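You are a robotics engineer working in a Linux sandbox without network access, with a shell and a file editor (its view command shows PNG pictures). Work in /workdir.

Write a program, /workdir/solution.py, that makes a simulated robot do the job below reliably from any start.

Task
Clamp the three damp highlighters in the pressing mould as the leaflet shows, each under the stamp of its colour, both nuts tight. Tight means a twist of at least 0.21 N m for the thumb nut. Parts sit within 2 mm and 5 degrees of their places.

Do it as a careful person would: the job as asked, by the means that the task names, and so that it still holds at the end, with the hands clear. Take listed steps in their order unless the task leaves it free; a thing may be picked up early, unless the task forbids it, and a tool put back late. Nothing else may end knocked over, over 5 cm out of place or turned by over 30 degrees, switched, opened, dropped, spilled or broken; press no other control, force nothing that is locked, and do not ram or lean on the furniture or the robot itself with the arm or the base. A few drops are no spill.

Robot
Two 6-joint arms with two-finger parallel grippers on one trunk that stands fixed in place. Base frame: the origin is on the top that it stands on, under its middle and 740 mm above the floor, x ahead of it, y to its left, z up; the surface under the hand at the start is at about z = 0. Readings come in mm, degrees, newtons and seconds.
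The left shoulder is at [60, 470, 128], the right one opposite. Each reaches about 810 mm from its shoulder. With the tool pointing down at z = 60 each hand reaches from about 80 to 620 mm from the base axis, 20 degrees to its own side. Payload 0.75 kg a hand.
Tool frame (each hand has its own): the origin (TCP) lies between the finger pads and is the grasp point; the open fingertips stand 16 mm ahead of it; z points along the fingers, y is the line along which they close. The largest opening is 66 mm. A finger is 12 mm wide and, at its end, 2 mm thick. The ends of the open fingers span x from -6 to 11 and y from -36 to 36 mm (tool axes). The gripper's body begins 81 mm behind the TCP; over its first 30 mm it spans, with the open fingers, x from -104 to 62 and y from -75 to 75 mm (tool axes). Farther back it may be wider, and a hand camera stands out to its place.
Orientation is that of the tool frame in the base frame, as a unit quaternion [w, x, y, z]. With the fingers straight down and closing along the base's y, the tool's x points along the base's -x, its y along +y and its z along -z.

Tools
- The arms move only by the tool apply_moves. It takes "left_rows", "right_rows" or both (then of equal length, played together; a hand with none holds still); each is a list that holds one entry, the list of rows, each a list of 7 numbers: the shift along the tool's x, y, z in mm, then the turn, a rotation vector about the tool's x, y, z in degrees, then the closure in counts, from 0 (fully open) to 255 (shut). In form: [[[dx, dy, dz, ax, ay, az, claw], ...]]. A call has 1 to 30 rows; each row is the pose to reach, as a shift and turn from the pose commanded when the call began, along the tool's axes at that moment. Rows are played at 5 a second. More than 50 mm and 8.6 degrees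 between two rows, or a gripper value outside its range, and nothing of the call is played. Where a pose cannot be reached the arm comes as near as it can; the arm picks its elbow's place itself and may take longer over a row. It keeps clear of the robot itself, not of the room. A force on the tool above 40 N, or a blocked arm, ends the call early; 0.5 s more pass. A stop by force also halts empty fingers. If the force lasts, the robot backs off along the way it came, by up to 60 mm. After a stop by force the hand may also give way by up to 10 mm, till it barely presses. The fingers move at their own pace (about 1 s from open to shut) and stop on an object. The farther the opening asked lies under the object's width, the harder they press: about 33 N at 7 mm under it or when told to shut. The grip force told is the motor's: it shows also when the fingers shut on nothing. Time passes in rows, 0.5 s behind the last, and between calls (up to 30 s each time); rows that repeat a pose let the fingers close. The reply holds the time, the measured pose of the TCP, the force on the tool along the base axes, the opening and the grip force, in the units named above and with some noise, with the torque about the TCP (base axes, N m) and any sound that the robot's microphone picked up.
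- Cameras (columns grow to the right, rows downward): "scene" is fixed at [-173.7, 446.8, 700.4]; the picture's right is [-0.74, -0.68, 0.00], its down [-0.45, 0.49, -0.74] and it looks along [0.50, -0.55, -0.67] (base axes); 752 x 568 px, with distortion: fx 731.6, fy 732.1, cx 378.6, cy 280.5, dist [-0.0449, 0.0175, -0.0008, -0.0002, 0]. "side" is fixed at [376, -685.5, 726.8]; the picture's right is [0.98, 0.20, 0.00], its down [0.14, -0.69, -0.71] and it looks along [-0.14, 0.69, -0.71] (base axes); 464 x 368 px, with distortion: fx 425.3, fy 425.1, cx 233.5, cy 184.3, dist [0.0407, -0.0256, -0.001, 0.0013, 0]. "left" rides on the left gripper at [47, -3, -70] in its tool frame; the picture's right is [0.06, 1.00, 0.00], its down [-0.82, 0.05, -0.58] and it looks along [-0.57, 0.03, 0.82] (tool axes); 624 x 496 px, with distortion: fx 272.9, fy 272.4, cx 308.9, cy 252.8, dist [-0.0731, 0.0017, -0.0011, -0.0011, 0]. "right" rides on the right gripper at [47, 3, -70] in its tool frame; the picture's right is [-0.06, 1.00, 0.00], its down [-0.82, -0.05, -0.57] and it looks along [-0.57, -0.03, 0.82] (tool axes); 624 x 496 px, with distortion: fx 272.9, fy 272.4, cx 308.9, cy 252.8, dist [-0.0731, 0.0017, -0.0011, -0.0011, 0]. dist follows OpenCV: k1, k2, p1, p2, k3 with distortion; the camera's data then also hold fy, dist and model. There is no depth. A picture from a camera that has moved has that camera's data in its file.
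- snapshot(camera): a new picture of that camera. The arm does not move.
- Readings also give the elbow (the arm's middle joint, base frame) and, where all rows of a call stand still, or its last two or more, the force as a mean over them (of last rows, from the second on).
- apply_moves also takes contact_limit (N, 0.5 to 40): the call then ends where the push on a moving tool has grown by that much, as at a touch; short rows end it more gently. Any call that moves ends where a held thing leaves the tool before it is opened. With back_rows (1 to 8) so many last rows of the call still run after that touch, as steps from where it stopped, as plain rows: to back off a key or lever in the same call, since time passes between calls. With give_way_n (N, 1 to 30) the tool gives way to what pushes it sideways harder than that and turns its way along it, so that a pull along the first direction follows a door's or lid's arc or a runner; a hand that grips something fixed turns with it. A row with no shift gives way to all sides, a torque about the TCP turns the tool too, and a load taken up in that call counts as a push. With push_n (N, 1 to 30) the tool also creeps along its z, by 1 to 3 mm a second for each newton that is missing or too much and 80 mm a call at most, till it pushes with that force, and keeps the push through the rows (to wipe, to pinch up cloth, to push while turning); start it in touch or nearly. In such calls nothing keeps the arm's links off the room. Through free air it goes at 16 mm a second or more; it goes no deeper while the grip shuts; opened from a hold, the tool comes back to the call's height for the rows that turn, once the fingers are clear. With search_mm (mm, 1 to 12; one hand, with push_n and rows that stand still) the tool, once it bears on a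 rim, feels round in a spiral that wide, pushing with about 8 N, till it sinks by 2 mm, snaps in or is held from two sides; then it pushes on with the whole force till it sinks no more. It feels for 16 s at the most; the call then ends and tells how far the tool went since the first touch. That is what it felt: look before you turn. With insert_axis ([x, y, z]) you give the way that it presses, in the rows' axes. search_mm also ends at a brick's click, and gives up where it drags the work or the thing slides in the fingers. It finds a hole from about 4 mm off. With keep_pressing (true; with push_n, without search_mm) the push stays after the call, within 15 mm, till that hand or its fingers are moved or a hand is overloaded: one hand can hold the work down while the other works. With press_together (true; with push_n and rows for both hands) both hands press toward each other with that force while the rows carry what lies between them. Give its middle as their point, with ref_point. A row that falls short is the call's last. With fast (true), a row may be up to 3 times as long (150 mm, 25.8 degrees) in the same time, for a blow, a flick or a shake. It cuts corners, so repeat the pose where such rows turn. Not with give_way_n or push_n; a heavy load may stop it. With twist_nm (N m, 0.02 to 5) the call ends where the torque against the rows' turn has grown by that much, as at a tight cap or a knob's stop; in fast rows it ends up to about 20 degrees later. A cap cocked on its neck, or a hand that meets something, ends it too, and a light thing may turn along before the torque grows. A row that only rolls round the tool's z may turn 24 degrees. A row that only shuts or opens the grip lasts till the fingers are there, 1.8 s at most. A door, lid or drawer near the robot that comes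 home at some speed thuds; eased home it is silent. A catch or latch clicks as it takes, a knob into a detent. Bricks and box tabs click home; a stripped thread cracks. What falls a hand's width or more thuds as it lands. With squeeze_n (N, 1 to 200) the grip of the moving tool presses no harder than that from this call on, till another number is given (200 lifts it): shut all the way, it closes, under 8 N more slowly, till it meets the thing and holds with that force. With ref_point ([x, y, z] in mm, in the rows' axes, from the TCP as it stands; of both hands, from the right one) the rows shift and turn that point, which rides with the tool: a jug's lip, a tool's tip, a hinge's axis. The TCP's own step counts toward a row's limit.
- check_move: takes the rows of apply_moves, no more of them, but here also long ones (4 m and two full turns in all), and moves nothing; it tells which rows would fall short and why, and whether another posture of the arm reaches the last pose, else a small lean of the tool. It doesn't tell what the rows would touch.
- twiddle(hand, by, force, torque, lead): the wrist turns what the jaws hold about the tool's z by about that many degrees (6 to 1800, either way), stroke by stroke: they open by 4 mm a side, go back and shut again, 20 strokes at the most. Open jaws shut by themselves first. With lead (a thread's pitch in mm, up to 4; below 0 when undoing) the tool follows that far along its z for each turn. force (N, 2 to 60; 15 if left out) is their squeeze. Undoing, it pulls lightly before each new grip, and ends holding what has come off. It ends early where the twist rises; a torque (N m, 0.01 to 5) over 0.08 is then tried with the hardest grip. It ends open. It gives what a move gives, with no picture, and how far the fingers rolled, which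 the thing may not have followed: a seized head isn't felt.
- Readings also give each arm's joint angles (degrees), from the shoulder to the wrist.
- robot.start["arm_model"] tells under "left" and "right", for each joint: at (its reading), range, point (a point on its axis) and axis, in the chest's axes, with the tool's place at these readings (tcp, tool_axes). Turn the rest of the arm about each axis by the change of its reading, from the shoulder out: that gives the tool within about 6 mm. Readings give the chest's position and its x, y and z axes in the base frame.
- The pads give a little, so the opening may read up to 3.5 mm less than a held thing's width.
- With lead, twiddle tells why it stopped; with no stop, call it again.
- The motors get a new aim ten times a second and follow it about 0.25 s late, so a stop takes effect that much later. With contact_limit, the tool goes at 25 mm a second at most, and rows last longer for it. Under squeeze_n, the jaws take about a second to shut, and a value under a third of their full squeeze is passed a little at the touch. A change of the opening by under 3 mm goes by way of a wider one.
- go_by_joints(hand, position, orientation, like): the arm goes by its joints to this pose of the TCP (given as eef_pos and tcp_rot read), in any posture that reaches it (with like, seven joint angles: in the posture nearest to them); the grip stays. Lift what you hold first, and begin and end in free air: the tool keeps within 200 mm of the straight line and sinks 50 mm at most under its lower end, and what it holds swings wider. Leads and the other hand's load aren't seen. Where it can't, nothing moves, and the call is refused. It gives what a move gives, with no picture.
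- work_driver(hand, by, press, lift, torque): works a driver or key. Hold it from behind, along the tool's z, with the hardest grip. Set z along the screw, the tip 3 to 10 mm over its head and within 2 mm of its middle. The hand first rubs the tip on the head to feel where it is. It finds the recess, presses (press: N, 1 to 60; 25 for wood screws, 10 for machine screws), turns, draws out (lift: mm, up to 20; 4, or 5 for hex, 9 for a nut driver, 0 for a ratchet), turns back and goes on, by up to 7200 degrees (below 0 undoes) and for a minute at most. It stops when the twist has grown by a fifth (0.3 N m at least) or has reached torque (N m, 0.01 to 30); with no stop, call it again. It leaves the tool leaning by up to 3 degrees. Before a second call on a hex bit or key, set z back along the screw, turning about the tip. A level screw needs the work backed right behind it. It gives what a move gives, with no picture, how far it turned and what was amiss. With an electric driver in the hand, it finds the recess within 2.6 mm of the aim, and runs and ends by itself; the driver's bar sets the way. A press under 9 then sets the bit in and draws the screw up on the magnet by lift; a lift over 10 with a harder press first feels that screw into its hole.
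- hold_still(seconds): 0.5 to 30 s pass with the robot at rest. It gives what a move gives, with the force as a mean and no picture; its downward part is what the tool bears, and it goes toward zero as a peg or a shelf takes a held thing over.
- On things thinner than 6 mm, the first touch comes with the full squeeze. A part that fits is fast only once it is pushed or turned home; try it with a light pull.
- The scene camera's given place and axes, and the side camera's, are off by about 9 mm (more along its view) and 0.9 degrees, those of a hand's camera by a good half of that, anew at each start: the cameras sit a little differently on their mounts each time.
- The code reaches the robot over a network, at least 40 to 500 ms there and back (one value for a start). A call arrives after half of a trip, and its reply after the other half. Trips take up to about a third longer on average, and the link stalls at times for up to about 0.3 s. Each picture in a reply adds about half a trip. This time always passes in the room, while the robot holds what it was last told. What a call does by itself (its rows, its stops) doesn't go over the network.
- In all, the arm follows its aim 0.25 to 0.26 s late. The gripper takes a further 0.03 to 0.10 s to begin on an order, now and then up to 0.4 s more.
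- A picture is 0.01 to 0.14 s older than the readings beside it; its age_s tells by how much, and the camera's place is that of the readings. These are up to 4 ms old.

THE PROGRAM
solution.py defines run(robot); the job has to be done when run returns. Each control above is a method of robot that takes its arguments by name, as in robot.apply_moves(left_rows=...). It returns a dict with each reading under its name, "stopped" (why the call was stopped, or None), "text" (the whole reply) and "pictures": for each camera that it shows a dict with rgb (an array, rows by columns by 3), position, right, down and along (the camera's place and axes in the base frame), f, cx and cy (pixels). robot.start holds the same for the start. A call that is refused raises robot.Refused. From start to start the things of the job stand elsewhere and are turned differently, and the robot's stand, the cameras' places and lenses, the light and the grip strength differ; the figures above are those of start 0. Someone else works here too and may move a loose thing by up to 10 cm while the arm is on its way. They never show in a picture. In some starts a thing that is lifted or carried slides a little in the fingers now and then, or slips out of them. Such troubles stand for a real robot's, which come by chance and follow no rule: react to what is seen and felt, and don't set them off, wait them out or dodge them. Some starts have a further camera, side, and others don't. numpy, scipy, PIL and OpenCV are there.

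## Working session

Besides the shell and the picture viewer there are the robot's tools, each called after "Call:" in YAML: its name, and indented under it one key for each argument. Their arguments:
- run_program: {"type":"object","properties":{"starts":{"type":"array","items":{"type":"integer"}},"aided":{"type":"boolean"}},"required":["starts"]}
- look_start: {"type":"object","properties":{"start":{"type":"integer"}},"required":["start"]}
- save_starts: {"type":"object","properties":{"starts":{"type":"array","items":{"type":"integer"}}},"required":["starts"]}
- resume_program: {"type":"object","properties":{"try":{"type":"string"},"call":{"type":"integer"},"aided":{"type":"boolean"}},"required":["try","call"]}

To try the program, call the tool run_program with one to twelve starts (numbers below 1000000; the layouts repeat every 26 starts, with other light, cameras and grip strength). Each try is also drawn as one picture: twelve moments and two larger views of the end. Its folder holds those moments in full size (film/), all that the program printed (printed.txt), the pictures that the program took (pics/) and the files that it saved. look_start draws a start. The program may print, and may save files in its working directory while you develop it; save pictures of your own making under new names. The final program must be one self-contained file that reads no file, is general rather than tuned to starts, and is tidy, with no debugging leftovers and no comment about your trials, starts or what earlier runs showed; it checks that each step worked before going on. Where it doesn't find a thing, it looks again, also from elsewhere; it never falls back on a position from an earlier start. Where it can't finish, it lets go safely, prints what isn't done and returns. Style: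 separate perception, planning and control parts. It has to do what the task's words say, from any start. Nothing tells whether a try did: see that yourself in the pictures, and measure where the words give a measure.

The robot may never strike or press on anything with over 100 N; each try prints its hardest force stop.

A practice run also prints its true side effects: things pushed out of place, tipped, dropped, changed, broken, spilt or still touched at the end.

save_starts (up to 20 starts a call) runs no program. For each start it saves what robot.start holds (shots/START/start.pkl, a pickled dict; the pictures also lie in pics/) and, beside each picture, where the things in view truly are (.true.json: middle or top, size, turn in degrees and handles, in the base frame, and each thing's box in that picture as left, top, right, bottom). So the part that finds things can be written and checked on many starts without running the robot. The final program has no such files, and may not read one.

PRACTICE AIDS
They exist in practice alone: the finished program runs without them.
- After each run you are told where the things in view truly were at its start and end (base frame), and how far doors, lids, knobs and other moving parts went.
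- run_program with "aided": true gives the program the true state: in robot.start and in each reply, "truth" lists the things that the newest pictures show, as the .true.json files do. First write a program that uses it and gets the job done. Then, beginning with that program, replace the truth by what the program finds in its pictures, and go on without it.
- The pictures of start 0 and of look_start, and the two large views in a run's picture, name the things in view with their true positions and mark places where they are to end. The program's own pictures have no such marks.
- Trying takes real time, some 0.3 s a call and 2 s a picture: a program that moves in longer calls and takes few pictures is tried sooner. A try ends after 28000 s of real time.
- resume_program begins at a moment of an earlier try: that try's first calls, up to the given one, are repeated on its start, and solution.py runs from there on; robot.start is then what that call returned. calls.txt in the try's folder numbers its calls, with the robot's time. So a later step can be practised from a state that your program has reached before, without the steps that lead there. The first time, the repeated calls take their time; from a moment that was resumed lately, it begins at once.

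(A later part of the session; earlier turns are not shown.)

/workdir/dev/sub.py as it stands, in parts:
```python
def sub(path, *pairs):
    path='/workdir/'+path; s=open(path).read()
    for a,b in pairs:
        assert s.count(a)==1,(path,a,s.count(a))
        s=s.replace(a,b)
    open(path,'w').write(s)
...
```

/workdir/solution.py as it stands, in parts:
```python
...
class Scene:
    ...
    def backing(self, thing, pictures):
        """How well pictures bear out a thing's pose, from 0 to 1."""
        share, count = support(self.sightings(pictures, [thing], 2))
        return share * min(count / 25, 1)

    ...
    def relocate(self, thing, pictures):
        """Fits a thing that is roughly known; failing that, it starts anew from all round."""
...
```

View /workdir/pics/t1.png

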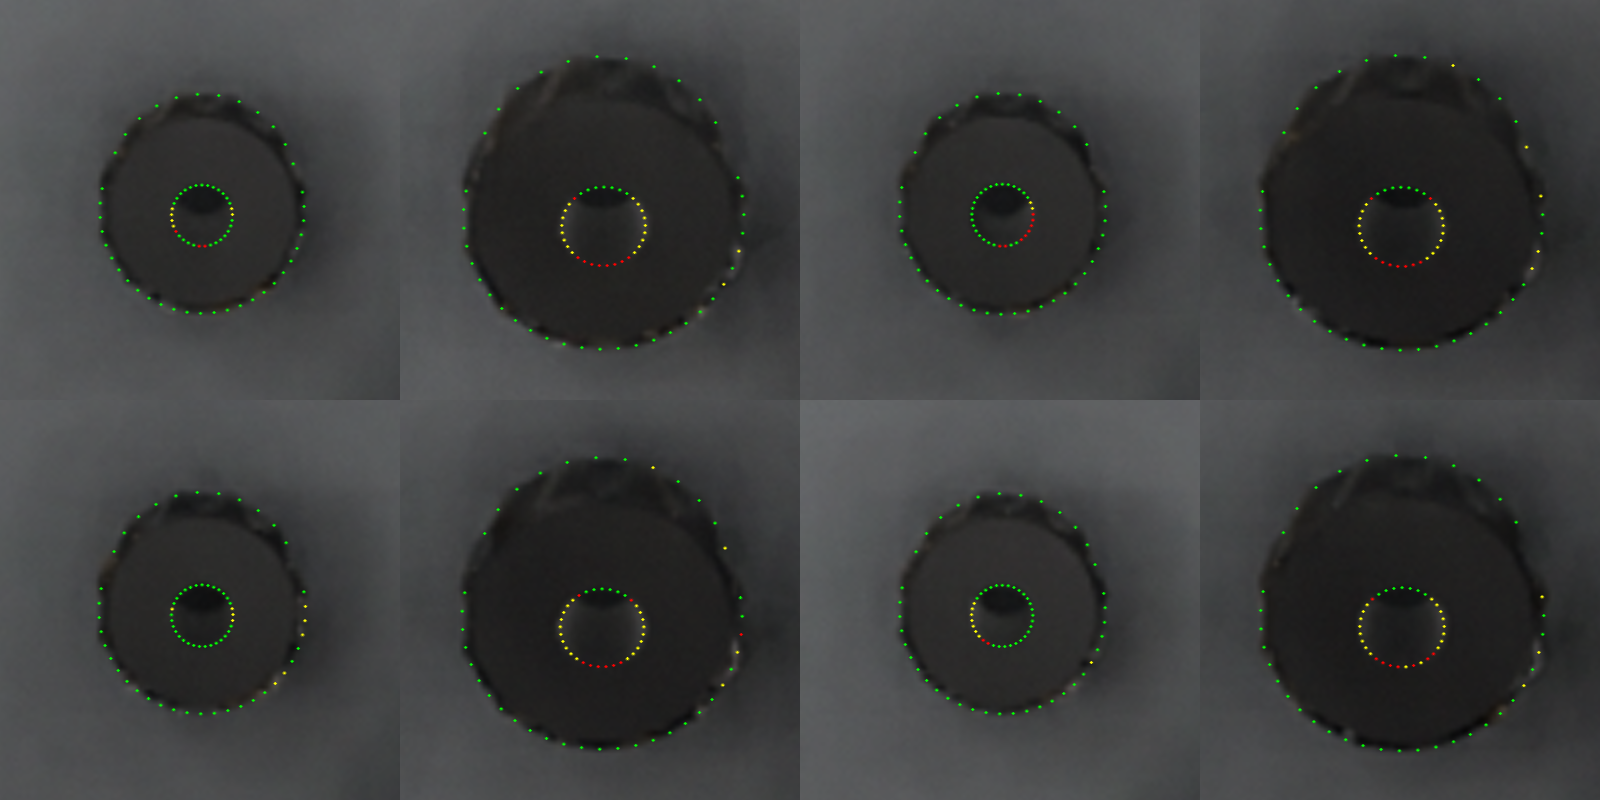

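```bash
cd /workdir; grep -h -B1 "SETBACK.*has moved" runs/0[123]*/trace.txt | grep reloc | sed -E 's/ +/ /g' | cut -c1-170 | head -50; echo; grep -h "reloc.* nut" runs/0[23]*/trace.txt | awk '{print int($6*10)/10}' | sort | uniq -c
```

```text
[288 406s] reloc first nut 0.50 [197.7 -11.1 7.8] yaw -75.3 tilt [-0. 0.] | est-true [-3.3 66.9 -0.7] ttilt 0 tz [8.0, 25.0]
[335 588s] reloc second nut 0.54 [ 198.3 -120.6 8.3] yaw 75.0 tilt [ 0.1 -0.1] | est-true [ -1.7 -65.6 -0.2] ttilt 0 tz [8.0, 25.0]
[251 426s] reloc clamp bar 0.51 [ 140.4 -140.1 5.5] yaw 1.7 tilt [-4. -0.8] | est-true [ 68. -25.2 1.5] ttilt 2 tz [0.0, 18.0]
[275 405s] reloc first nut 0.51 [203.6 30.7 8. ] yaw -74.7 tilt [-0. -0.] | est-true [-16.4 70.7 -0.5] ttilt 0 tz [8.0, 25.0]
[129 198s] reloc gold stamp 0.62 [ 159.2 -193.2 3.7] yaw 76.6 tilt [-14.7 -14.7] | est-true [ 5.1 6.7 -2.4] ttilt 17 tz [-1.0, 44.0]
[145 220s] reloc gold stamp 0.60 [ 158.9 -192.6 5. ] yaw 77.7 tilt [-14.8 -17.8] | est-true [ 4.8 6.4 -1.3] ttilt 17 tz [-1.0, 44.0]
[154 233s] reloc gold stamp 0.51 [ 157.5 -192.7 3.1] yaw 76.6 tilt [-10. -15.7] | est-true [ 4.7 6.9 -2.8] ttilt 17 tz [-1.0, 44.0]
[184 274s] reloc gold stamp 0.59 [ 157.5 -193.2 3.6] yaw 76.5 tilt [ -9.9 -15. ] | est-true [ 4.7 6.6 -2.2] ttilt 17 tz [-1.0, 44.0]
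[193 286s] reloc gold stamp 0.52 [ 157.2 -190.5 2.2] yaw 75.8 tilt [ -9.2 -17.7] | est-true [ 4.6 8.5 -3.8] ttilt 17 tz [-1.0, 44.0]
[202 298s] reloc gold stamp 0.60 [ 154.5 -200.8 4.4] yaw 74.9 tilt [-5.4 -2.4] | est-true [ 2.9 2.6 -0.7] ttilt 17 tz [-1.0, 44.0]
[110 196s] reloc guide plate 0.52 [395.5 -7.3 7.9] yaw 90.2 tilt [-0.1 -0.1] | est-true [ 1.5 -22.3 -0.1] ttilt 0 tz [8.0, 20.0]
[177 299s] reloc gold stamp 0.52 [ 145.7 -159.3 2. ] yaw 76.1 tilt [ -7.8 -12.3] | est-true [-5.5 6.2 -3.5] ttilt 16 tz [-2.0, 44.0]
[207 340s] reloc gold stamp 0.58 [ 144.8 -156.2 3.3] yaw 75.6 tilt [ -5.7 -14.7] | est-true [-5.8 6.7 -2.3] ttilt 16 tz [-2.0, 44.0]
[216 351s] reloc gold stamp 0.57 [ 146.3 -158.9 3.6] yaw 75.9 tilt [ -8.9 -10.7] | est-true [-5.2 5.1 -1.9] ttilt 16 tz [-2.0, 44.0]
[246 395s] reloc gold stamp 0.53 [ 146.1 -156.2 3.2] yaw 76.0 tilt [-7.8 -7.8] | est-true [-5.1 3.6 -2.1] ttilt 17 tz [-2.0, 44.0]
[262 415s] reloc gold stamp 0.62 [ 145.9 -152. -1.6] yaw 75.9 tilt [ -7.4 -10.8] | est-true [-5.1 7. -7. ] ttilt 17 tz [-2.0, 44.0]
[271 426s] reloc gold stamp 0.65 [ 145.7 -151.6 -0.2] yaw 76.1 tilt [ -7.6 -13.7] | est-true [-5.4 6.6 -5.8] ttilt 17 tz [-2.0, 44.0]
[175 241s] reloc bronze stamp 0.44 [ 173.6 -265.7 8.9] yaw -0.0 tilt [0.2 0.3] | est-true [-59.3 -16.6 0.9] ttilt 0 tz [8.0, 40.0]
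[276 492s] reloc bronze stamp 0.46 [ 339.7 -211.4 8.3] yaw 0.0 tilt [0.2 0. ] | est-true [-54.2 -12.4 0.3] ttilt 0 tz [8.0, 40.0]
[147 238s] reloc gold stamp 0.50 [266.1 -17.7 8. ] yaw 0.1 tilt [-0.5 0.1] | est-true [ 18. -34.6 -0. ] ttilt 0 tz [8.0, 40.0]
[334 489s] reloc second nut 0.50 [ 443.8 -194.4 7.9] yaw 0.0 tilt [0.1 0. ] | est-true [ 22.8 -82.4 -0.6] ttilt 0 tz [8.0, 25.0]
[95 137s] reloc guide plate 0.52 [401.8 -14.7 7.8] yaw 89.3 tilt [ 0.1 -0.1] | est-true [24.8 67.3 -0.2] ttilt 0 tz [8.0, 20.0]
[134 177s] reloc gold stamp 0.50 [ 199. -166.2 8. ] yaw 59.9 tilt [0.2 0.4] | est-true [-10.9 53.9 -0. ] ttilt 0 tz [8.0, 40.0]
[387 529s] reloc second nut 0.50 [ 438.9 -313.5 7.9] yaw -0.0 tilt [-0. 0.1] | est-true [ 8.9 -73.5 -0.6] ttilt 0 tz [8.0, 25.0]
[93 130s] reloc guide plate 0.55 [398.9 -11. 7.9] yaw 89.9 tilt [0.1 0. ] | est-true [ 21.9 -42. -0.1] ttilt 0 tz [8.0, 20.0]
[335 549s] reloc guide plate 0.33 [368.6 -10. 16.7] yaw 81.6 tilt [0.6 0. ] | est-true [-20.4 18. 8.7] ttilt 0 tz [8.0, 20.0]
[223 390s] reloc bronze pan 0.50 [241. 59.5 7.5] yaw 75.2 tilt [0.1 0.3] | est-true [-28. 8.5 -0.5] ttilt 0 tz [8.0, 16.0]
[580 953s] reloc second nut 0.49 [233.7 51.5 24.3] yaw 74.7 tilt [-0.2 -0.6] | est-true [ 0.7 -4.6 15.8] ttilt 180 tz [8.0, 25.0]
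[589 965s] reloc second nut 0.49 [234.3 53.7 15. ] yaw 75.0 tilt [-0.1 -0.7] | est-true [ 1.3 -2.4 6.5] ttilt 180 tz [8.0, 25.0]
[598 978s] reloc second nut 0.55 [233.4 51.2 22.2] yaw 74.9 tilt [-0.1 -0. ] | est-true [ 0.4 -4.8 13.7] ttilt 180 tz [8.0, 25.0]
[607 990s] reloc second nut 0.46 [234.4 53.7 14.8] yaw 75.1 tilt [-0.2 0.3] | est-true [ 1.3 -2.2 6.3] ttilt 180 tz [8.0, 25.0]
[616 1003s] reloc second nut 0.48 [234.6 54.1 13.8] yaw 75.1 tilt [-0.5 0.2] | est-true [ 1.6 -1.9 5.3] ttilt 180 tz [8.0, 25.0]
[625 1016s] reloc second nut 0.50 [234.7 54.5 13.5] yaw 75.0 tilt [-0.1 0.1] | est-true [ 1.7 -1.5 5. ] ttilt 180 tz [8.0, 25.0]
[634 1028s] reloc second nut 0.54 [234.5 54.3 14. ] yaw 75.0 tilt [ 0.2 -0.1] | est-true [ 1.5 -1.7 5.5] ttilt 180 tz [8.0, 25.0]
[643 1041s] reloc second nut 0.41 [235. 55.5 8.2] yaw 75.0 tilt [-0.1 -0. ] | est-true [ 2. -0.5 -0.3] ttilt 180 tz [8.0, 25.0]
[652 1054s] reloc second nut 0.52 [234.4 53.7 15.4] yaw 75.0 tilt [0.2 0. ] | est-true [ 1.4 -2.3 6.9] ttilt 180 tz [8.0, 25.0]
[351 602s] reloc bronze stamp 0.49 [ 410.6 -165.4 8.1] yaw 45.0 tilt [-0.1 0. ] | est-true [ 87.5 -16.4 0.1] ttilt 0 tz [8.0, 40.0]
[627 1055s] reloc second nut 0.55 [ 361.6 -101.1 7. ] yaw 165.1 tilt [ -5.1 -16.7] | est-true [-2.2 -2.6 -3.9] ttilt 33 tz [1.0, 37.0]
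[113 212s] reloc guide plate 0.52 [451.6 -54.4 8.4] yaw 91.1 tilt [-0.1 0.1] | est-true [ 5.6 -42.4 0.4] ttilt 0 tz [8.0, 20.0]
[91 140s] reloc guide plate 0.52 [404.4 -10. 7.6] yaw 90.0 tilt [-0. 0.] | est-true [22.4 56. -0.4] ttilt 0 tz [8.0, 20.0]
[504 790s] reloc first nut 0.61 [213.6 33.2 11.4] yaw -75.4 tilt [-23.6 -5.6] | est-true [ 1.1 -0.7 -0.9] ttilt 41 tz [1.0, 40.0]
[170 233s] reloc rose stamp 0.50 [ 311.5 -194.1 7.7] yaw 0.0 tilt [-0.5 -0.2] | est-true [-34.6 35.8 -0.3] ttilt 0 tz [8.0, 40.0]
[379 511s] reloc first nut 0.57 [209.4 81.3 20.9] yaw -75.1 tilt [-0.1 0.4] | est-true [ 0.4 5.3 12.4] ttilt 180 tz [8.0, 25.0]
[388 522s] reloc first nut 0.59 [207.8 85.3 26.7] yaw -75.1 tilt [ 0.6 -0.6] | est-true [-1.1 9.2 18.2] ttilt 180 tz [8.0, 25.0]
[397 534s] reloc first nut 0.44 [210.8 77.9 14.2] yaw -75.0 tilt [0.3 0.3] | est-true [1.8 1.9 5.7] ttilt 180 tz [8.0, 25.0]
[406 545s] reloc first nut 0.43 [210.7 78.2 15.1] yaw -75.0 tilt [0. 0.2] | est-true [1.7 2.2 6.6] ttilt 180 tz [8.0, 25.0]
[415 557s] reloc first nut 0.51 [209.2 81.4 28.3] yaw -75.2 tilt [-0.1 0.3] | est-true [ 0.2 5.4 19.8] ttilt 180 tz [8.0, 25.0]
[424 568s] reloc first nut 0.47 [210.8 78. 14.1] yaw -75.0 tilt [ 0.2 -0. ] | est-true [1.9 2. 5.6] ttilt 180 tz [8.0, 25.0]
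[89 118s] reloc guide plate 0.51 [415.7 7.5 8.1] yaw -87.5 tilt [0. 0.2] | est-true [ 11.7 -32.5 0.1] ttilt 0 tz [8.0, 20.0]
[643 900s] reloc second nut 0.48 [ 327.3 -158.4 13.3] yaw 60.0 tilt [-0.1 -0.2] | est-true [3.3 0.5 4.8] ttilt 180 tz [8.0, 25.0]

      1 0.1
      1 0.2
      4 0.3
     21 0.4
     21 0.5
     13 0.6
      5 0.7
     14 0.8
    141 0.9
    250 1
```

```bash
cd /workdir; grep -n "backing\|relocate" src/*.py; grep -n "def approach" -A45 src/g_skills.py; cat build.sh
```

```text
src/d_scene.py:162:    def backing(self, thing, pictures):
src/d_scene.py:168:        """Fits one thing that is at most about so far off; returns the backing of the result."""
src/d_scene.py:175:        return self.backing(thing, pictures)
src/d_scene.py:221:    def relocate(self, thing, pictures):
src/d_scene.py:230:    def relocate_held(self, thing, picture, firm, swing):
src/d_scene.py:244:    def relocate_offered(self, thing, picture, error):
src/d_scene.py:274:                share = self.relocate(thing, pictures)
src/g_skills.py:55:        if scene.relocate(part, pictures) < 0.75:
src/g_skills.py:60:        if min(scene.relocate(part, pictures), scene.backing(part, pictures[1:])) < 0.6:
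src/g_skills.py:100:        return self.scene.relocate_held(step.part, self.look(), handling.firm, handling.swing)
src/g_skills.py:139:        if self.scene.relocate(part, [self.let_go(step)]) < 0.6:
src/g_skills.py:155:            if self.scene.relocate_offered(offered, self.picture(), error) < 0.6:
47:    def approach(self, step, grip):
48-        """Comes to just over the part, making sure on the way where it lies."""
49-        scene, part = self.scene, step.part
50-        over = part.shape.height - step.handling.tip_height
51-        self.set_opening(step.handling.opening)
52-        self.travel(self.planner.within_reach(
53-            self.hand, shifted(self.grasp_pose(step, grip), z=over + 65)))
54-        pictures, expected = [self.look()], part.pose
55-        if scene.relocate(part, pictures) < 0.75:
56-            if not scene.find_near(part, pictures, expected) or distance(part.pose, expected) > 25:
57-                raise Setback("the " + part.name + " is not where it was")
58-        self.travel(shifted(self.grasp_pose(step, grip), z=over + 14))
59-        pictures.append(self.look())
60-        if min(scene.relocate(part, pictures), scene.backing(part, pictures[1:])) < 0.6:
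61-            part.pose = None
62-            raise Setback("the " + part.name + " has moved")
63-
64-    def take(self, step, grip):
65-        """Takes up the part that the hand has approached."""
66-        part, goal = step.part, self.grasp_pose(step, grip)
67-        over = part.shape.height - step.handling.tip_height
68-        opening = self.planner.opening_for(step, part.pose @ grip)
69-        if opening < step.handling.opening:
70-            self.set_opening(opening)
71-        axis = part.pose[:3, 2] if len(step.feet) > 1 else UP
72-        self.move([shifted(goal, *(over + 5) * axis)], 5)
73-        self.settle(shifted(goal, *(over + 5) * axis), FINGERTIP, 1.8, 3.0)
74-        self.move([shifted(goal, *2 * axis)], 4, 0)
75-        if self.settle(goal, FINGERTIP, 0.9, 0.9, 0.1)[1] < 2.5:
76-            self.set_opening(0, step.handling.squeeze)
77-        if not self.holds(step):
78-            part.pose = None
79-            raise Setback("the " + part.name + " was missed")
80-        part.pose, part.holder, part.seated = inverse(self.tool()) @ part.pose, self.hand, False
81-        part.pose[1, 3], self.held = 0.0, part   # the pads have centred it
82-        self.rise(14)
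83-        self.watch(step)
84-
85-    def drag(self, start, end):
86-        """Hooks the shut fingertips into a part and draws it along."""
87-        self.set_opening(0, WELL_HOOK.squeeze)
88-        self.travel(shifted(start, z=35))
89-        self.look()
90-        self.settle(shifted(start, z=35), FINGERTIP, 1.0, 2.0)
91-        self.follow(self.line(self.tool(), start, 5) + self.line(start, end, 4), 0)
92-        self.relax()
#!/bin/bash
cd /workdir
if [ "$1" = final ]; then cat src/*.py > solution.py; else cat src/*.py dev/hooks.py $1 > solution.py; fi
python3 -c "import ast;ast.parse(open('/workdir/solution.py').read())" && wc -l solution.py
```

```bash
cd /workdir; python3 - <<'E'
exec(open('/workdir/dev/sub.py').read())
sub('src/g_skills.py',("if min(scene.relocate(part, pictures), scene.backing(part, pictures[1:])) < 0.6:","if scene.relocate(part, pictures) < 0.6 or scene.backing(part, pictures[1:]) < 0.4:"))
E
./build.sh final; awk 'length>100' solution.py | wc -l; diff solution.py dev/final_039.py; cp solution.py dev/final_040.py
```

```text
2302 solution.py
0
1768c1768
<         if scene.relocate(part, pictures) < 0.6 or scene.backing(part, pictures[1:]) < 0.4:
---
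>         if min(scene.relocate(part, pictures), scene.backing(part, pictures[1:])) < 0.6:
```

Call:
run_program:
  starts: [315,324,325,326,327,328,329,330,331,332,333]
  aided: false

```text
start 315: the program ran to its end; ended at 807 s after 596 calls; force stops 0; side effects: none; picture: runs/041_start315/film.png
truly, at the start (base frame, mm): damp gold pan middle [380.0, 168.0, 19.0], turned 90.0 degrees; gold stamp middle [212.0, 16.0, 24.0], turned 154.0 degrees; damp rose pan middle [220.0, 168.0, 19.0], turned 90.0 degrees; rose stamp middle [310.0, -194.0, 24.0], turned 64.0 degrees; damp bronze pan middle [300.0, 168.0, 19.0], turned 90.0 degrees; bronze stamp middle [116.0, 57.0, 16.0], turned 53.0 degrees; guide plate middle [400.0, -10.0, 14.0], turned -90.0 degrees; clamp bar middle [138.0, -140.0, 12.0], turned -179.0 degrees; thumb nut middle [202.0, -231.0, 17.0], turned 91.0 degrees; thumb nut middle [273.0, -278.0, 17.0], turned 107.0 degrees; mould base middle [295.0, -10.0, 46.0], turned -90.0 degrees; grey work board middle [300.0, -10.0, 8.0], turned -90.0 degrees; mould leaflet middle [565.0, -10.0, 133.0], turned -90.0 degrees; white wash cloth middle [255.0, -442.0, 19.0]
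truly, at the end (base frame, mm): damp gold pan middle [295.0, 42.0, 25.0], turned 15.0 degrees; gold stamp middle [295.0, 41.0, 45.0], turned 151.0 degrees; damp rose pan middle [294.0, -10.0, 25.0], turned 90.0 degrees; rose stamp middle [295.0, -10.0, 45.0], turned 109.0 degrees; damp bronze pan middle [295.0, -62.0, 25.0], turned 75.0 degrees; bronze stamp middle [295.0, -62.0, 45.0], turned 39.0 degrees; guide plate middle [295.0, -10.0, 30.0], turned -90.0 degrees; clamp bar middle [295.0, -10.0, 66.0], turned -90.0 degrees; thumb nut middle [295.0, 77.0, 80.0], turned 17.0 degrees; thumb nut middle [295.0, -97.0, 80.0], turned -112.0 degrees; white wash cloth middle [255.0, -442.0, 19.0]; mould base middle [295.0, -10.0, 46.0], turned -90.0 degrees; grey work board middle [300.0, -10.0, 8.0], turned -90.0 degrees; white tray middle [75.0, -662.0, 18.0], turned -90.0 degrees
the gold stamp has moved
Done: the mould is clamped.

start 324: the program ran to its end; ended at 895 s after 633 calls; force stops 0; side effects: none; picture: runs/041_start324/film.png
truly, at the start (base frame, mm): damp gold pan middle [380.0, 168.0, 19.0], turned 90.0 degrees; gold stamp middle [150.0, -204.0, 21.0], turned -169.0 degrees; damp rose pan middle [220.0, 168.0, 19.0], turned 90.0 degrees; rose stamp middle [391.0, -150.0, 24.0], turned 3.0 degrees; damp bronze pan middle [300.0, 168.0, 19.0], turned 90.0 degrees; bronze stamp middle [171.0, -278.0, 24.0], turned -51.0 degrees; guide plate middle [400.0, -10.0, 14.0], turned -90.0 degrees; clamp bar middle [195.0, -10.0, 13.0], turned -90.0 degrees; thumb nut middle [382.0, -260.0, 17.0], turned -10.0 degrees; thumb nut middle [302.0, -269.0, 17.0], turned -155.0 degrees; mould base middle [295.0, -10.0, 46.0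], turned -90.0 degrees; grey work board middle [300.0, -10.0, 8.0], turned -90.0 degrees; mould leaflet middle [560.0, -24.0, 133.0], turned -88.0 degrees; white wash cloth middle [255.0, -442.0, 19.0]
truly, at the end (base frame, mm): damp gold pan middle [294.0, 43.0, 25.0], turned 16.0 degrees; gold stamp middle [295.0, 42.0, 45.0], turned -171.0 degrees; damp rose pan middle [295.0, -9.0, 25.0], turned 91.0 degrees; rose stamp middle [295.0, -9.0, 45.0], turned 80.0 degrees; damp bronze pan middle [295.0, -61.0, 25.0], turned 121.0 degrees; bronze stamp middle [295.0, -60.0, 45.0], turned -35.0 degrees; guide plate middle [295.0, -9.0, 30.0], turned -90.0 degrees; clamp bar middle [295.0, -9.0, 66.0], turned -90.0 degrees; thumb nut middle [295.0, -96.0, 80.0], turned 137.0 degrees; thumb nut middle [294.0, 78.0, 80.0], turned -166.0 degrees; white wash cloth middle [255.0, -442.0, 19.0]; mould base middle [295.0, -9.0, 46.0], turned -90.0 degrees; grey work board middle [300.0, -10.0, 8.0], turned -90.0 degrees; white tray middle [75.0, -662.0, 18.0], turned -90.0 degrees
Done: the mould is clamped.

start 325: the program ran to its end; ended at 830 s after 580 calls; force stops 0; side effects: none; picture: runs/041_start325/film.png
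truly, at the start (base frame, mm): damp gold pan middle [380.0, 168.0, 19.0], turned 90.0 degrees; gold stamp middle [339.0, -224.0, 24.0], turned -32.0 degrees; damp rose pan middle [220.0, 168.0, 19.0], turned 90.0 degrees; rose stamp middle [140.0, -163.0, 20.0], turned -43.0 degrees; damp bronze pan middle [300.0, 168.0, 19.0], turned 90.0 degrees; bronze stamp middle [151.0, -243.0, 22.0], turned 166.0 degrees; guide plate middle [412.0, 12.0, 14.0], turned 82.0 degrees; clamp bar middle [153.0, 109.0, 10.0], turned -89.0 degrees; thumb nut middle [350.0, -352.0, 9.0], turned -15.0 degrees; thumb nut middle [431.0, -247.0, 17.0], turned -176.0 degrees; mould base middle [295.0, -10.0, 46.0], turned -90.0 degrees; grey work board middle [300.0, -10.0, 8.0], turned -90.0 degrees; mould leaflet middle [565.0, -10.0, 133.0], turned -90.0 degrees; white wash cloth middle [255.0, -442.0, 19.0]
truly, at the end (base frame, mm): damp gold pan middle [294.0, 41.0, 25.0], turned 15.0 degrees; gold stamp middle [294.0, 42.0, 45.0], turned 56.0 degrees; damp rose pan middle [293.0, -10.0, 25.0], turned 91.0 degrees; rose stamp middle [294.0, -10.0, 45.0], turned -63.0 degrees; damp bronze pan middle [293.0, -63.0, 25.0], turned 75.0 degrees; bronze stamp middle [294.0, -62.0, 45.0], turned 164.0 degrees; guide plate middle [294.0, -10.0, 30.0], turned 90.0 degrees; clamp bar middle [294.0, -10.0, 66.0], turned -90.0 degrees; thumb nut middle [294.0, 77.0, 80.0], turned -23.0 degrees; thumb nut middle [293.0, -97.0, 80.0], turned -109.0 degrees; white wash cloth middle [255.0, -442.0, 19.0]; mould base middle [293.0, -10.0, 46.0], turned -90.0 degrees; grey work board middle [300.0, -10.0, 8.0], turned -90.0 degrees; white tray middle [75.0, -662.0, 18.0], turned -90.0 degrees
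Done: the mould is clamped.

start 326: the program ran to its end; ended at 744 s after 577 calls; force stops 0; side effects: none; picture: runs/041_start326/film.png
truly, at the start (base frame, mm): damp gold pan middle [380.0, 168.0, 19.0], turned 90.0 degrees; gold stamp middle [149.0, -171.0, 21.0], turned -113.0 degrees; damp rose pan middle [220.0, 168.0, 19.0], turned 90.0 degrees; rose stamp middle [395.0, -349.0, 16.0], turned 4.0 degrees; damp bronze pan middle [300.0, 168.0, 19.0], turned 90.0 degrees; bronze stamp middle [220.0, -182.0, 24.0], turned 90.0 degrees; guide plate middle [400.0, -10.0, 14.0], turned -90.0 degrees; clamp bar middle [115.0, 86.0, 5.0], turned 107.0 degrees; thumb nut middle [264.0, -328.0, 9.0], turned -111.0 degrees; thumb nut middle [202.0, -249.0, 17.0], turned -35.0 degrees; mould base middle [295.0, -10.0, 46.0], turned -90.0 degrees; grey work board middle [300.0, -10.0, 8.0], turned -90.0 degrees; mould leaflet middle [562.0, -18.0, 133.0], turned -91.0 degrees; white wash cloth middle [255.0, -442.0, 19.0]
truly, at the end (base frame, mm): damp gold pan middle [295.0, 42.0, 25.0], turned 15.0 degrees; gold stamp middle [295.0, 43.0, 45.0], turned -99.0 degrees; damp rose pan middle [295.0, -10.0, 25.0], turned 91.0 degrees; rose stamp middle [295.0, -9.0, 45.0], turned 50.0 degrees; damp bronze pan middle [295.0, -62.0, 25.0], turned 75.0 degrees; bronze stamp middle [296.0, -62.0, 45.0], turned 105.0 degrees; guide plate middle [295.0, -9.0, 30.0], turned -90.0 degrees; clamp bar middle [295.0, -9.0, 66.0], turned 90.0 degrees; thumb nut middle [295.0, -97.0, 80.0], turned 129.0 degrees; thumb nut middle [296.0, 77.0, 80.0], turned -152.0 degrees; white wash cloth middle [255.0, -442.0, 19.0]; mould base middle [295.0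, -10.0, 46.0], turned -90.0 degrees; grey work board middle [300.0, -10.0, 8.0], turned -90.0 degrees; white tray middle [75.0, -662.0, 18.0], turned -90.0 degrees
Done: the mould is clamped.

start 327: the program ran to its end; ended at 909 s after 670 calls; force stops 0; side effects: none; picture: runs/041_start327/film.png
truly, at the start (base frame, mm): damp gold pan middle [430.0, 118.0, 19.0], turned 90.0 degrees; gold stamp middle [289.0, -349.0, 22.0], turned -34.0 degrees; damp rose pan middle [270.0, 118.0, 19.0], turned 90.0 degrees; rose stamp middle [341.0, -226.0, 24.0], turned -36.0 degrees; damp bronze pan middle [350.0, 118.0, 19.0], turned 90.0 degrees; bronze stamp middle [134.0, -94.0, 16.0], turned 6.0 degrees; guide plate middle [450.0, -60.0, 14.0], turned -90.0 degrees; clamp bar middle [245.0, -60.0, 13.0], turned -90.0 degrees; thumb nut middle [213.0, -238.0, 17.0], turned 105.0 degrees; thumb nut middle [360.0, -385.0, 9.0], turned -20.0 degrees; mould base middle [345.0, -60.0, 46.0], turned -90.0 degrees; grey work board middle [350.0, -60.0, 8.0], turned -90.0 degrees; mould leaflet middle [608.0, -54.0, 133.0], turned -91.0 degrees
truly, at the end (base frame, mm): damp gold pan middle [344.0, -8.0, 25.0], turned 15.0 degrees; gold stamp middle [345.0, -8.0, 45.0], turned 41.0 degrees; damp rose pan middle [344.0, -59.0, 25.0], turned 122.0 degrees; rose stamp middle [344.0, -58.0, 45.0], turned 8.0 degrees; damp bronze pan middle [344.0, -112.0, 25.0], turned 75.0 degrees; bronze stamp middle [345.0, -111.0, 45.0], turned 6.0 degrees; guide plate middle [344.0, -60.0, 30.0], turned -90.0 degrees; clamp bar middle [344.0, -60.0, 66.0], turned -90.0 degrees; thumb nut middle [344.0, 27.0, 80.0], turned 24.0 degrees; thumb nut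 middle [344.0, -147.0, 80.0], turned 93.0 degrees; white wash cloth middle [305.0, -492.0, 19.0]; mould base middle [344.0, -60.0, 46.0], turned -90.0 degrees; grey work board middle [350.0, -60.0, 8.0], turned -90.0 degrees; white tray middle [125.0, -712.0, 18.0], turned -90.0 degrees
stopped in row 9 (left hand): the held thing left the tool; the commanded pose is now the measured one
Done: the mould is clamped.

start 328: the program ran to its end; ended at 863 s after 585 calls; force stops 0; side effects: none; picture: runs/041_start328/film.png
truly, at the start (base frame, mm): damp gold pan middle [380.0, 168.0, 19.0], turned 90.0 degrees; gold stamp middle [383.0, -204.0, 24.0], turned 124.0 degrees; damp rose pan middle [220.0, 168.0, 19.0], turned 90.0 degrees; rose stamp middle [104.0, -174.0, 16.0], turned 136.0 degrees; damp bronze pan middle [300.0, 168.0, 19.0], turned 90.0 degrees; bronze stamp middle [176.0, -266.0, 24.0], turned -30.0 degrees; guide plate middle [410.0, 31.0, 14.0], turned -98.0 degrees; clamp bar middle [195.0, -10.0, 13.0], turned -90.0 degrees; thumb nut middle [323.0, -182.0, 17.0], turned -171.0 degrees; thumb nut middle [364.0, -376.0, 9.0], turned 54.0 degrees; mould base middle [295.0, -10.0, 46.0], turned -90.0 degrees; grey work board middle [300.0, -10.0, 8.0], turned -90.0 degrees; mould leaflet middle [565.0, -10.0, 133.0], turned -90.0 degrees; white wash cloth middle [255.0, -442.0, 19.0]
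truly, at the end (base frame, mm): damp gold pan middle [295.0, 42.0, 25.0], turned 60.0 degrees; gold stamp middle [295.0, 42.0, 45.0], turned -147.0 degrees; damp rose pan middle [295.0, -10.0, 25.0], turned 90.0 degrees; rose stamp middle [295.0, -9.0, 45.0], turned 120.0 degrees; damp bronze pan middle [295.0, -62.0, 25.0], turned 126.0 degrees; bronze stamp middle [295.0, -61.0, 45.0], turned -10.0 degrees; guide plate middle [295.0, -10.0, 30.0], turned -90.0 degrees; clamp bar middle [295.0, -10.0, 66.0], turned -90.0 degrees; thumb nut middle [294.0, -97.0, 80.0], turned -47.0 degrees; thumb nut middle [295.0, 77.0, 80.0], turned 46.0 degrees; white wash cloth middle [254.0, -440.0, 19.0]; mould base middle [295.0, -10.0, 46.0], turned -90.0 degrees; grey work board middle [300.0, -10.0, 8.0], turned -90.0 degrees; white tray middle [75.0, -662.0, 18.0], turned -90.0 degrees
stopped in row 15 (left hand): the held thing left the tool; the commanded pose is now the measured one
Done: the mould is clamped.

start 329: the program ran to its end; ended at 1038 s after 668 calls; force stops 0; side effects: none; picture: runs/041_start329/film.png
truly, at the start (base frame, mm): damp gold pan middle [430.0, 118.0, 19.0], turned 90.0 degrees; gold stamp middle [112.0, -183.0, 16.0], turned -11.0 degrees; damp rose pan middle [270.0, 118.0, 19.0], turned 90.0 degrees; rose stamp middle [266.0, -215.0, 24.0], turned 120.0 degrees; damp bronze pan middle [350.0, 118.0, 19.0], turned 90.0 degrees; bronze stamp middle [336.0, -214.0, 24.0], turned 11.0 degrees; guide plate middle [450.0, -60.0, 14.0], turned -90.0 degrees; clamp bar middle [194.0, -28.0, 11.0], turned 105.0 degrees; thumb nut middle [266.0, -146.0, 17.0], turned -1.0 degrees; thumb nut middle [435.0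, -316.0, 17.0], turned -121.0 degrees; mould base middle [345.0, -60.0, 46.0], turned -90.0 degrees; grey work board middle [350.0, -60.0, 8.0], turned -90.0 degrees; mould leaflet middle [615.0, -60.0, 133.0], turned -90.0 degrees; white wash cloth middle [305.0, -492.0, 19.0]
truly, at the end (base frame, mm): damp gold pan middle [345.0, -8.0, 25.0], turned 105.0 degrees; gold stamp middle [345.0, -7.0, 45.0], turned 8.0 degrees; damp rose pan middle [345.0, -60.0, 25.0], turned 90.0 degrees; rose stamp middle [345.0, -60.0, 45.0], turned 120.0 degrees; damp bronze pan middle [345.0, -112.0, 25.0], turned 23.0 degrees; bronze stamp middle [345.0, -112.0, 45.0], turned 86.0 degrees; guide plate middle [345.0, -60.0, 30.0], turned -90.0 degrees; clamp bar middle [345.0, -61.0, 66.0], turned 90.0 degrees; thumb nut middle [345.0, 27.0, 80.0], turned -89.0 degrees; thumb nut middle [344.0, -147.0, 80.0], turned 98.0 degrees; white wash cloth middle [305.0, -492.0, 19.0]; mould base middle [345.0, -60.0, 46.0], turned -90.0 degrees; grey work board middle [350.0, -60.0, 8.0], turned -90.0 degrees; white tray middle [125.0, -712.0, 18.0], turned -90.0 degrees
stopped in row 9 (left hand): the held thing left the tool; the commanded pose is now the measured one
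the gold pan has moved
stopped in row 9 (left hand): the held thing left the tool; the commanded pose is now the measured one
Done: the mould is clamped.

start 330: the program ran to its end; ended at 895 s after 567 calls; force stops 0; side effects: none; picture: runs/041_start330/film.png
truly, at the start (base frame, mm): damp gold pan middle [380.0, 168.0, 19.0], turned 90.0 degrees; gold stamp middle [402.0, -284.0, 24.0], turned -70.0 degrees; damp rose pan middle [220.0, 168.0, 19.0], turned 90.0 degrees; rose stamp middle [242.0, -326.0, 16.0], turned -116.0 degrees; damp bronze pan middle [300.0, 168.0, 19.0], turned 90.0 degrees; bronze stamp middle [120.0, -79.0, 16.0], turned 16.0 degrees; guide plate middle [400.0, -10.0, 14.0], turned -90.0 degrees; clamp bar middle [101.0, 74.0, 5.0], turned 80.0 degrees; thumb nut middle [82.0, -198.0, 9.0], turned 171.0 degrees; thumb nut middle [346.0, -149.0, 17.0], turned -165.0 degrees; mould base middle [295.0, -10.0, 46.0], turned -90.0 degrees; grey work board middle [300.0, -10.0, 8.0], turned -90.0 degrees; mould leaflet middle [553.0, 37.0, 133.0], turned -90.0 degrees; white wash cloth middle [255.0, -442.0, 19.0]
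truly, at the end (base frame, mm): damp gold pan middle [296.0, 42.0, 25.0], turned 15.0 degrees; gold stamp middle [296.0, 43.0, 45.0], turned 19.0 degrees; damp rose pan middle [295.0, -10.0, 25.0], turned 90.0 degrees; rose stamp middle [296.0, -11.0, 45.0], turned -26.0 degrees; damp bronze pan middle [295.0, -62.0, 25.0], turned 75.0 degrees; bronze stamp middle [296.0, -62.0, 45.0], turned 17.0 degrees; guide plate middle [295.0, -10.0, 30.0], turned -90.0 degrees; clamp bar middle [296.0, -10.0, 66.0], turned 90.0 degrees; thumb nut middle [295.0, -97.0, 80.0], turned -80.0 degrees; thumb nut middle [295.0, 77.0, 80.0], turned 87.0 degrees; white wash cloth middle [255.0, -442.0, 19.0]; mould base middle [295.0, -10.0, 46.0], turned -90.0 degrees; grey work board middle [300.0, -10.0, 8.0], turned -90.0 degrees; white tray middle [75.0, -662.0, 18.0], turned -90.0 degrees
Done: the mould is clamped.

start 331: the program ran to its end; ended at 930 s after 619 calls; force stops 0; side effects: none; picture: runs/041_start331/film.png
truly, at the start (base frame, mm): damp gold pan middle [430.0, 118.0, 19.0], turned 90.0 degrees; gold stamp middle [147.0, 14.0, 16.0], turned 36.0 degrees; damp rose pan middle [270.0, 118.0, 19.0], turned 90.0 degrees; rose stamp middle [125.0, -62.0, 16.0], turned -20.0 degrees; damp bronze pan middle [350.0, 118.0, 19.0], turned 90.0 degrees; bronze stamp middle [115.0, -182.0, 16.0], turned 64.0 degrees; guide plate middle [450.0, -60.0, 14.0], turned -90.0 degrees; clamp bar middle [256.0, -80.0, 13.0], turned 82.0 degrees; thumb nut middle [287.0, -358.0, 9.0], turned 16.0 degrees; thumb nut middle [441.0, -193.0, 17.0], turned -82.0 degrees; mould base middle [345.0, -60.0, 46.0], turned -90.0 degrees; grey work board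 middle [350.0, -60.0, 8.0], turned -90.0 degrees; mould leaflet middle [608.0, -68.0, 133.0], turned -90.0 degrees; white wash cloth middle [305.0, -492.0, 19.0]
truly, at the end (base frame, mm): damp gold pan middle [345.0, -8.0, 25.0], turned 0.0 degrees; gold stamp middle [345.0, -8.0, 45.0], turned 36.0 degrees; damp rose pan middle [344.0, -60.0, 25.0], turned 75.0 degrees; rose stamp middle [345.0, -59.0, 45.0], turned -50.0 degrees; damp bronze pan middle [344.0, -112.0, 25.0], turned 74.0 degrees; bronze stamp middle [344.0, -112.0, 45.0], turned 64.0 degrees; guide plate middle [345.0, -60.0, 30.0], turned -90.0 degrees; clamp bar middle [345.0, -60.0, 66.0], turned 90.0 degrees; thumb nut middle [344.0, -147.0, 80.0], turned 134.0 degrees; thumb nut middle [345.0, 27.0, 80.0], turned -129.0 degrees; white wash cloth middle [305.0, -492.0, 19.0]; mould base middle [344.0, -60.0, 46.0], turned -90.0 degrees; grey work board middle [350.0, -60.0, 8.0], turned -90.0 degrees; white tray middle [125.0, -712.0, 18.0], turned -90.0 degrees
Done: the mould is clamped.

start 332: the program ran to its end; ended at 810 s after 585 calls; force stops 0; side effects: none; picture: runs/041_start332/film.png
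truly, at the start (base frame, mm): damp gold pan middle [380.0, 168.0, 19.0], turned 90.0 degrees; gold stamp middle [307.0, -237.0, 24.0], turned -92.0 degrees; damp rose pan middle [220.0, 168.0, 19.0], turned 90.0 degrees; rose stamp middle [400.0, -318.0, 16.0], turned 90.0 degrees; damp bronze pan middle [300.0, 168.0, 19.0], turned 90.0 degrees; bronze stamp middle [90.0, 35.0, 16.0], turned -150.0 degrees; guide plate middle [400.0, -10.0, 14.0], turned -90.0 degrees; clamp bar middle [206.0, 4.0, 13.0], turned -100.0 degrees; thumb nut middle [260.0, -152.0, 17.0], turned -153.0 degrees; thumb nut middle [162.0, -188.0, 17.0], turned -108.0 degrees; mould base middle [295.0, -10.0, 46.0], turned -90.0 degrees; grey work board middle [300.0, -10.0, 8.0], turned -90.0 degrees; mould leaflet middle [559.0, -14.0, 133.0], turned -89.0 degrees; white wash cloth middle [255.0, -442.0, 19.0]
truly, at the end (base frame, mm): damp gold pan middle [295.0, 42.0, 25.0], turned 74.0 degrees; gold stamp middle [295.0, 42.0, 45.0], turned -4.0 degrees; damp rose pan middle [295.0, -10.0, 25.0], turned 90.0 degrees; rose stamp middle [295.0, -10.0, 45.0], turned 134.0 degrees; damp bronze pan middle [294.0, -62.0, 25.0], turned 75.0 degrees; bronze stamp middle [295.0, -62.0, 45.0], turned -91.0 degrees; guide plate middle [295.0, -10.0, 30.0], turned -90.0 degrees; clamp bar middle [295.0, -11.0, 66.0], turned -90.0 degrees; thumb nut middle [295.0, 77.0, 80.0], turned 140.0 degrees; thumb nut middle [294.0, -97.0, 80.0], turned -60.0 degrees; white wash cloth middle [255.0, -442.0, 19.0]; mould base middle [295.0, -10.0, 46.0], turned -90.0 degrees; grey work board middle [300.0, -10.0, 8.0], turned -90.0 degrees; white tray middle [75.0, -662.0, 18.0], turned -90.0 degrees
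Done: the mould is clamped.

start 333: the program ran to its end; ended at 881 s after 570 calls; force stops 0; side effects: none; picture: runs/041_start333/film.png
truly, at the start (base frame, mm): damp gold pan middle [380.0, 118.0, 19.0], turned 90.0 degrees; gold stamp middle [170.0, -371.0, 16.0], turned -158.0 degrees; damp rose pan middle [220.0, 118.0, 19.0], turned 90.0 degrees; rose stamp middle [372.0, -420.0, 16.0], turned 99.0 degrees; damp bronze pan middle [300.0, 118.0, 19.0], turned 90.0 degrees; bronze stamp middle [367.0, -207.0, 24.0], turned -30.0 degrees; guide plate middle [116.0, 92.0, 10.0], turned -79.0 degrees; clamp bar middle [195.0, -60.0, 13.0], turned -90.0 degrees; thumb nut middle [305.0, -375.0, 9.0], turned 25.0 degrees; thumb nut middle [410.0, -120.0, 17.0], turned -159.0 degrees; mould base middle [295.0, -60.0, 46.0], turned -90.0 degrees; grey work board middle [300.0, -60.0, 8.0], turned -90.0 degrees; mould leaflet middle [561.0, -91.0, 133.0], turned -89.0 degrees; white wash cloth middle [255.0, -492.0, 19.0]
truly, at the end (base frame, mm): damp gold pan middle [293.0, -8.0, 25.0], turned 60.0 degrees; gold stamp middle [292.0, -8.0, 45.0], turned -113.0 degrees; damp rose pan middle [293.0, -60.0, 25.0], turned 91.0 degrees; rose stamp middle [294.0, -60.0, 45.0], turned 175.0 degrees; damp bronze pan middle [294.0, -112.0, 25.0], turned 120.0 degrees; bronze stamp middle [295.0, -112.0, 45.0], turned 45.0 degrees; guide plate middle [294.0, -60.0, 30.0], turned -90.0 degrees; clamp bar middle [294.0, -60.0, 66.0], turned -89.0 degrees; thumb nut middle [294.0, -147.0, 80.0], turned 121.0 degrees; thumb nut middle [293.0, 27.0, 80.0], turned 177.0 degrees; white wash cloth middle [255.0, -492.0, 19.0]; mould base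 middle [294.0, -60.0, 46.0], turned -90.0 degrees; grey work board middle [300.0, -60.0, 8.0], turned -90.0 degrees; mould leaflet middle [561.0, -91.0, 133.0], turned -89.0 degrees
Done: the mould is clamped.
```

```bash
cd /workdir; cmp solution.py dev/final_040.py && echo same; ls runs/041_start329; for s in 315 324 325 326 327 328 329 330 331 332 333; do echo "== $s"; cat runs/041_start$s/printed.txt | cut -c1-160; done; tail -n 22 runs/041_start333/calls.txt | cut -c1-260; grep -n "open(\|pickle\|imwrite\|truth\|np.save\|np.load" solution.py; grep -n "^import\|^from" solution.py; grep -n "TIGHT" solution.py
```

```text
same
calls.txt
film
film.png
pics
printed.txt
solution.py
== 315
the gold stamp has moved
Done: the mould is clamped.
== 324
Done: the mould is clamped.
== 325
Done: the mould is clamped.
== 326
Done: the mould is clamped.
== 327
stopped in row 9 (left hand): the held thing left the tool; the commanded pose is now the measured one
Done: the mould is clamped.
== 328
stopped in row 15 (left hand): the held thing left the tool; the commanded pose is now the measured one
Done: the mould is clamped.
== 329
stopped in row 9 (left hand): the held thing left the tool; the commanded pose is now the measured one
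the gold pan has moved
stopped in row 9 (left hand): the held thing left the tool; the commanded pose is now the measured one
Done: the mould is clamped.
== 330
Done: the mould is clamped.
== 331
Done: the mould is clamped.
== 332
Done: the mould is clamped.
== 333
Done: the mould is clamped.
549 839.8 s apply_moves
550 841.9 s apply_moves
551 848.0 s apply_moves
552 849.0 s apply_moves
553 852.2 s apply_moves
554 852.5 s snapshot
555 854.5 s apply_moves
556 856.5 s apply_moves
557 858.6 s apply_moves
558 860.0 s apply_moves
559 861.1 s apply_moves
560 862.3 s apply_moves
561 863.5 s apply_moves
562 864.7 s apply_moves
563 865.7 s apply_moves
564 866.7 s apply_moves
565 867.7 s apply_moves
566 868.7 s apply_moves
567 869.9 s apply_moves
568 871.9 s apply_moves
569 878.8 s apply_moves
570 881.4 s apply_moves
6:import itertools
7:from dataclasses import dataclass
9:import cv2
10:import numpy as np
11:from scipy import ndimage
12:from scipy.linalg import block_diag
1926:TIGHT = 0.31          # N m as read: the 0.21 asked for, the wrist's friction and a margin
1927:TIGHT_ENOUGH = 0.27   # N m as read, where the pads slip before TIGHT is reached
2035:            angle = min(2 * angle, np.clip((TIGHT - twists[-1]) / 0.012, 3, 20))
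2044:            total, near_misses = total + rolled, near_misses + (peak >= TIGHT_ENOUGH)
2265:            if self.visit(nut, NutHand.screw, TIGHT) < 35 and count > 1:
```

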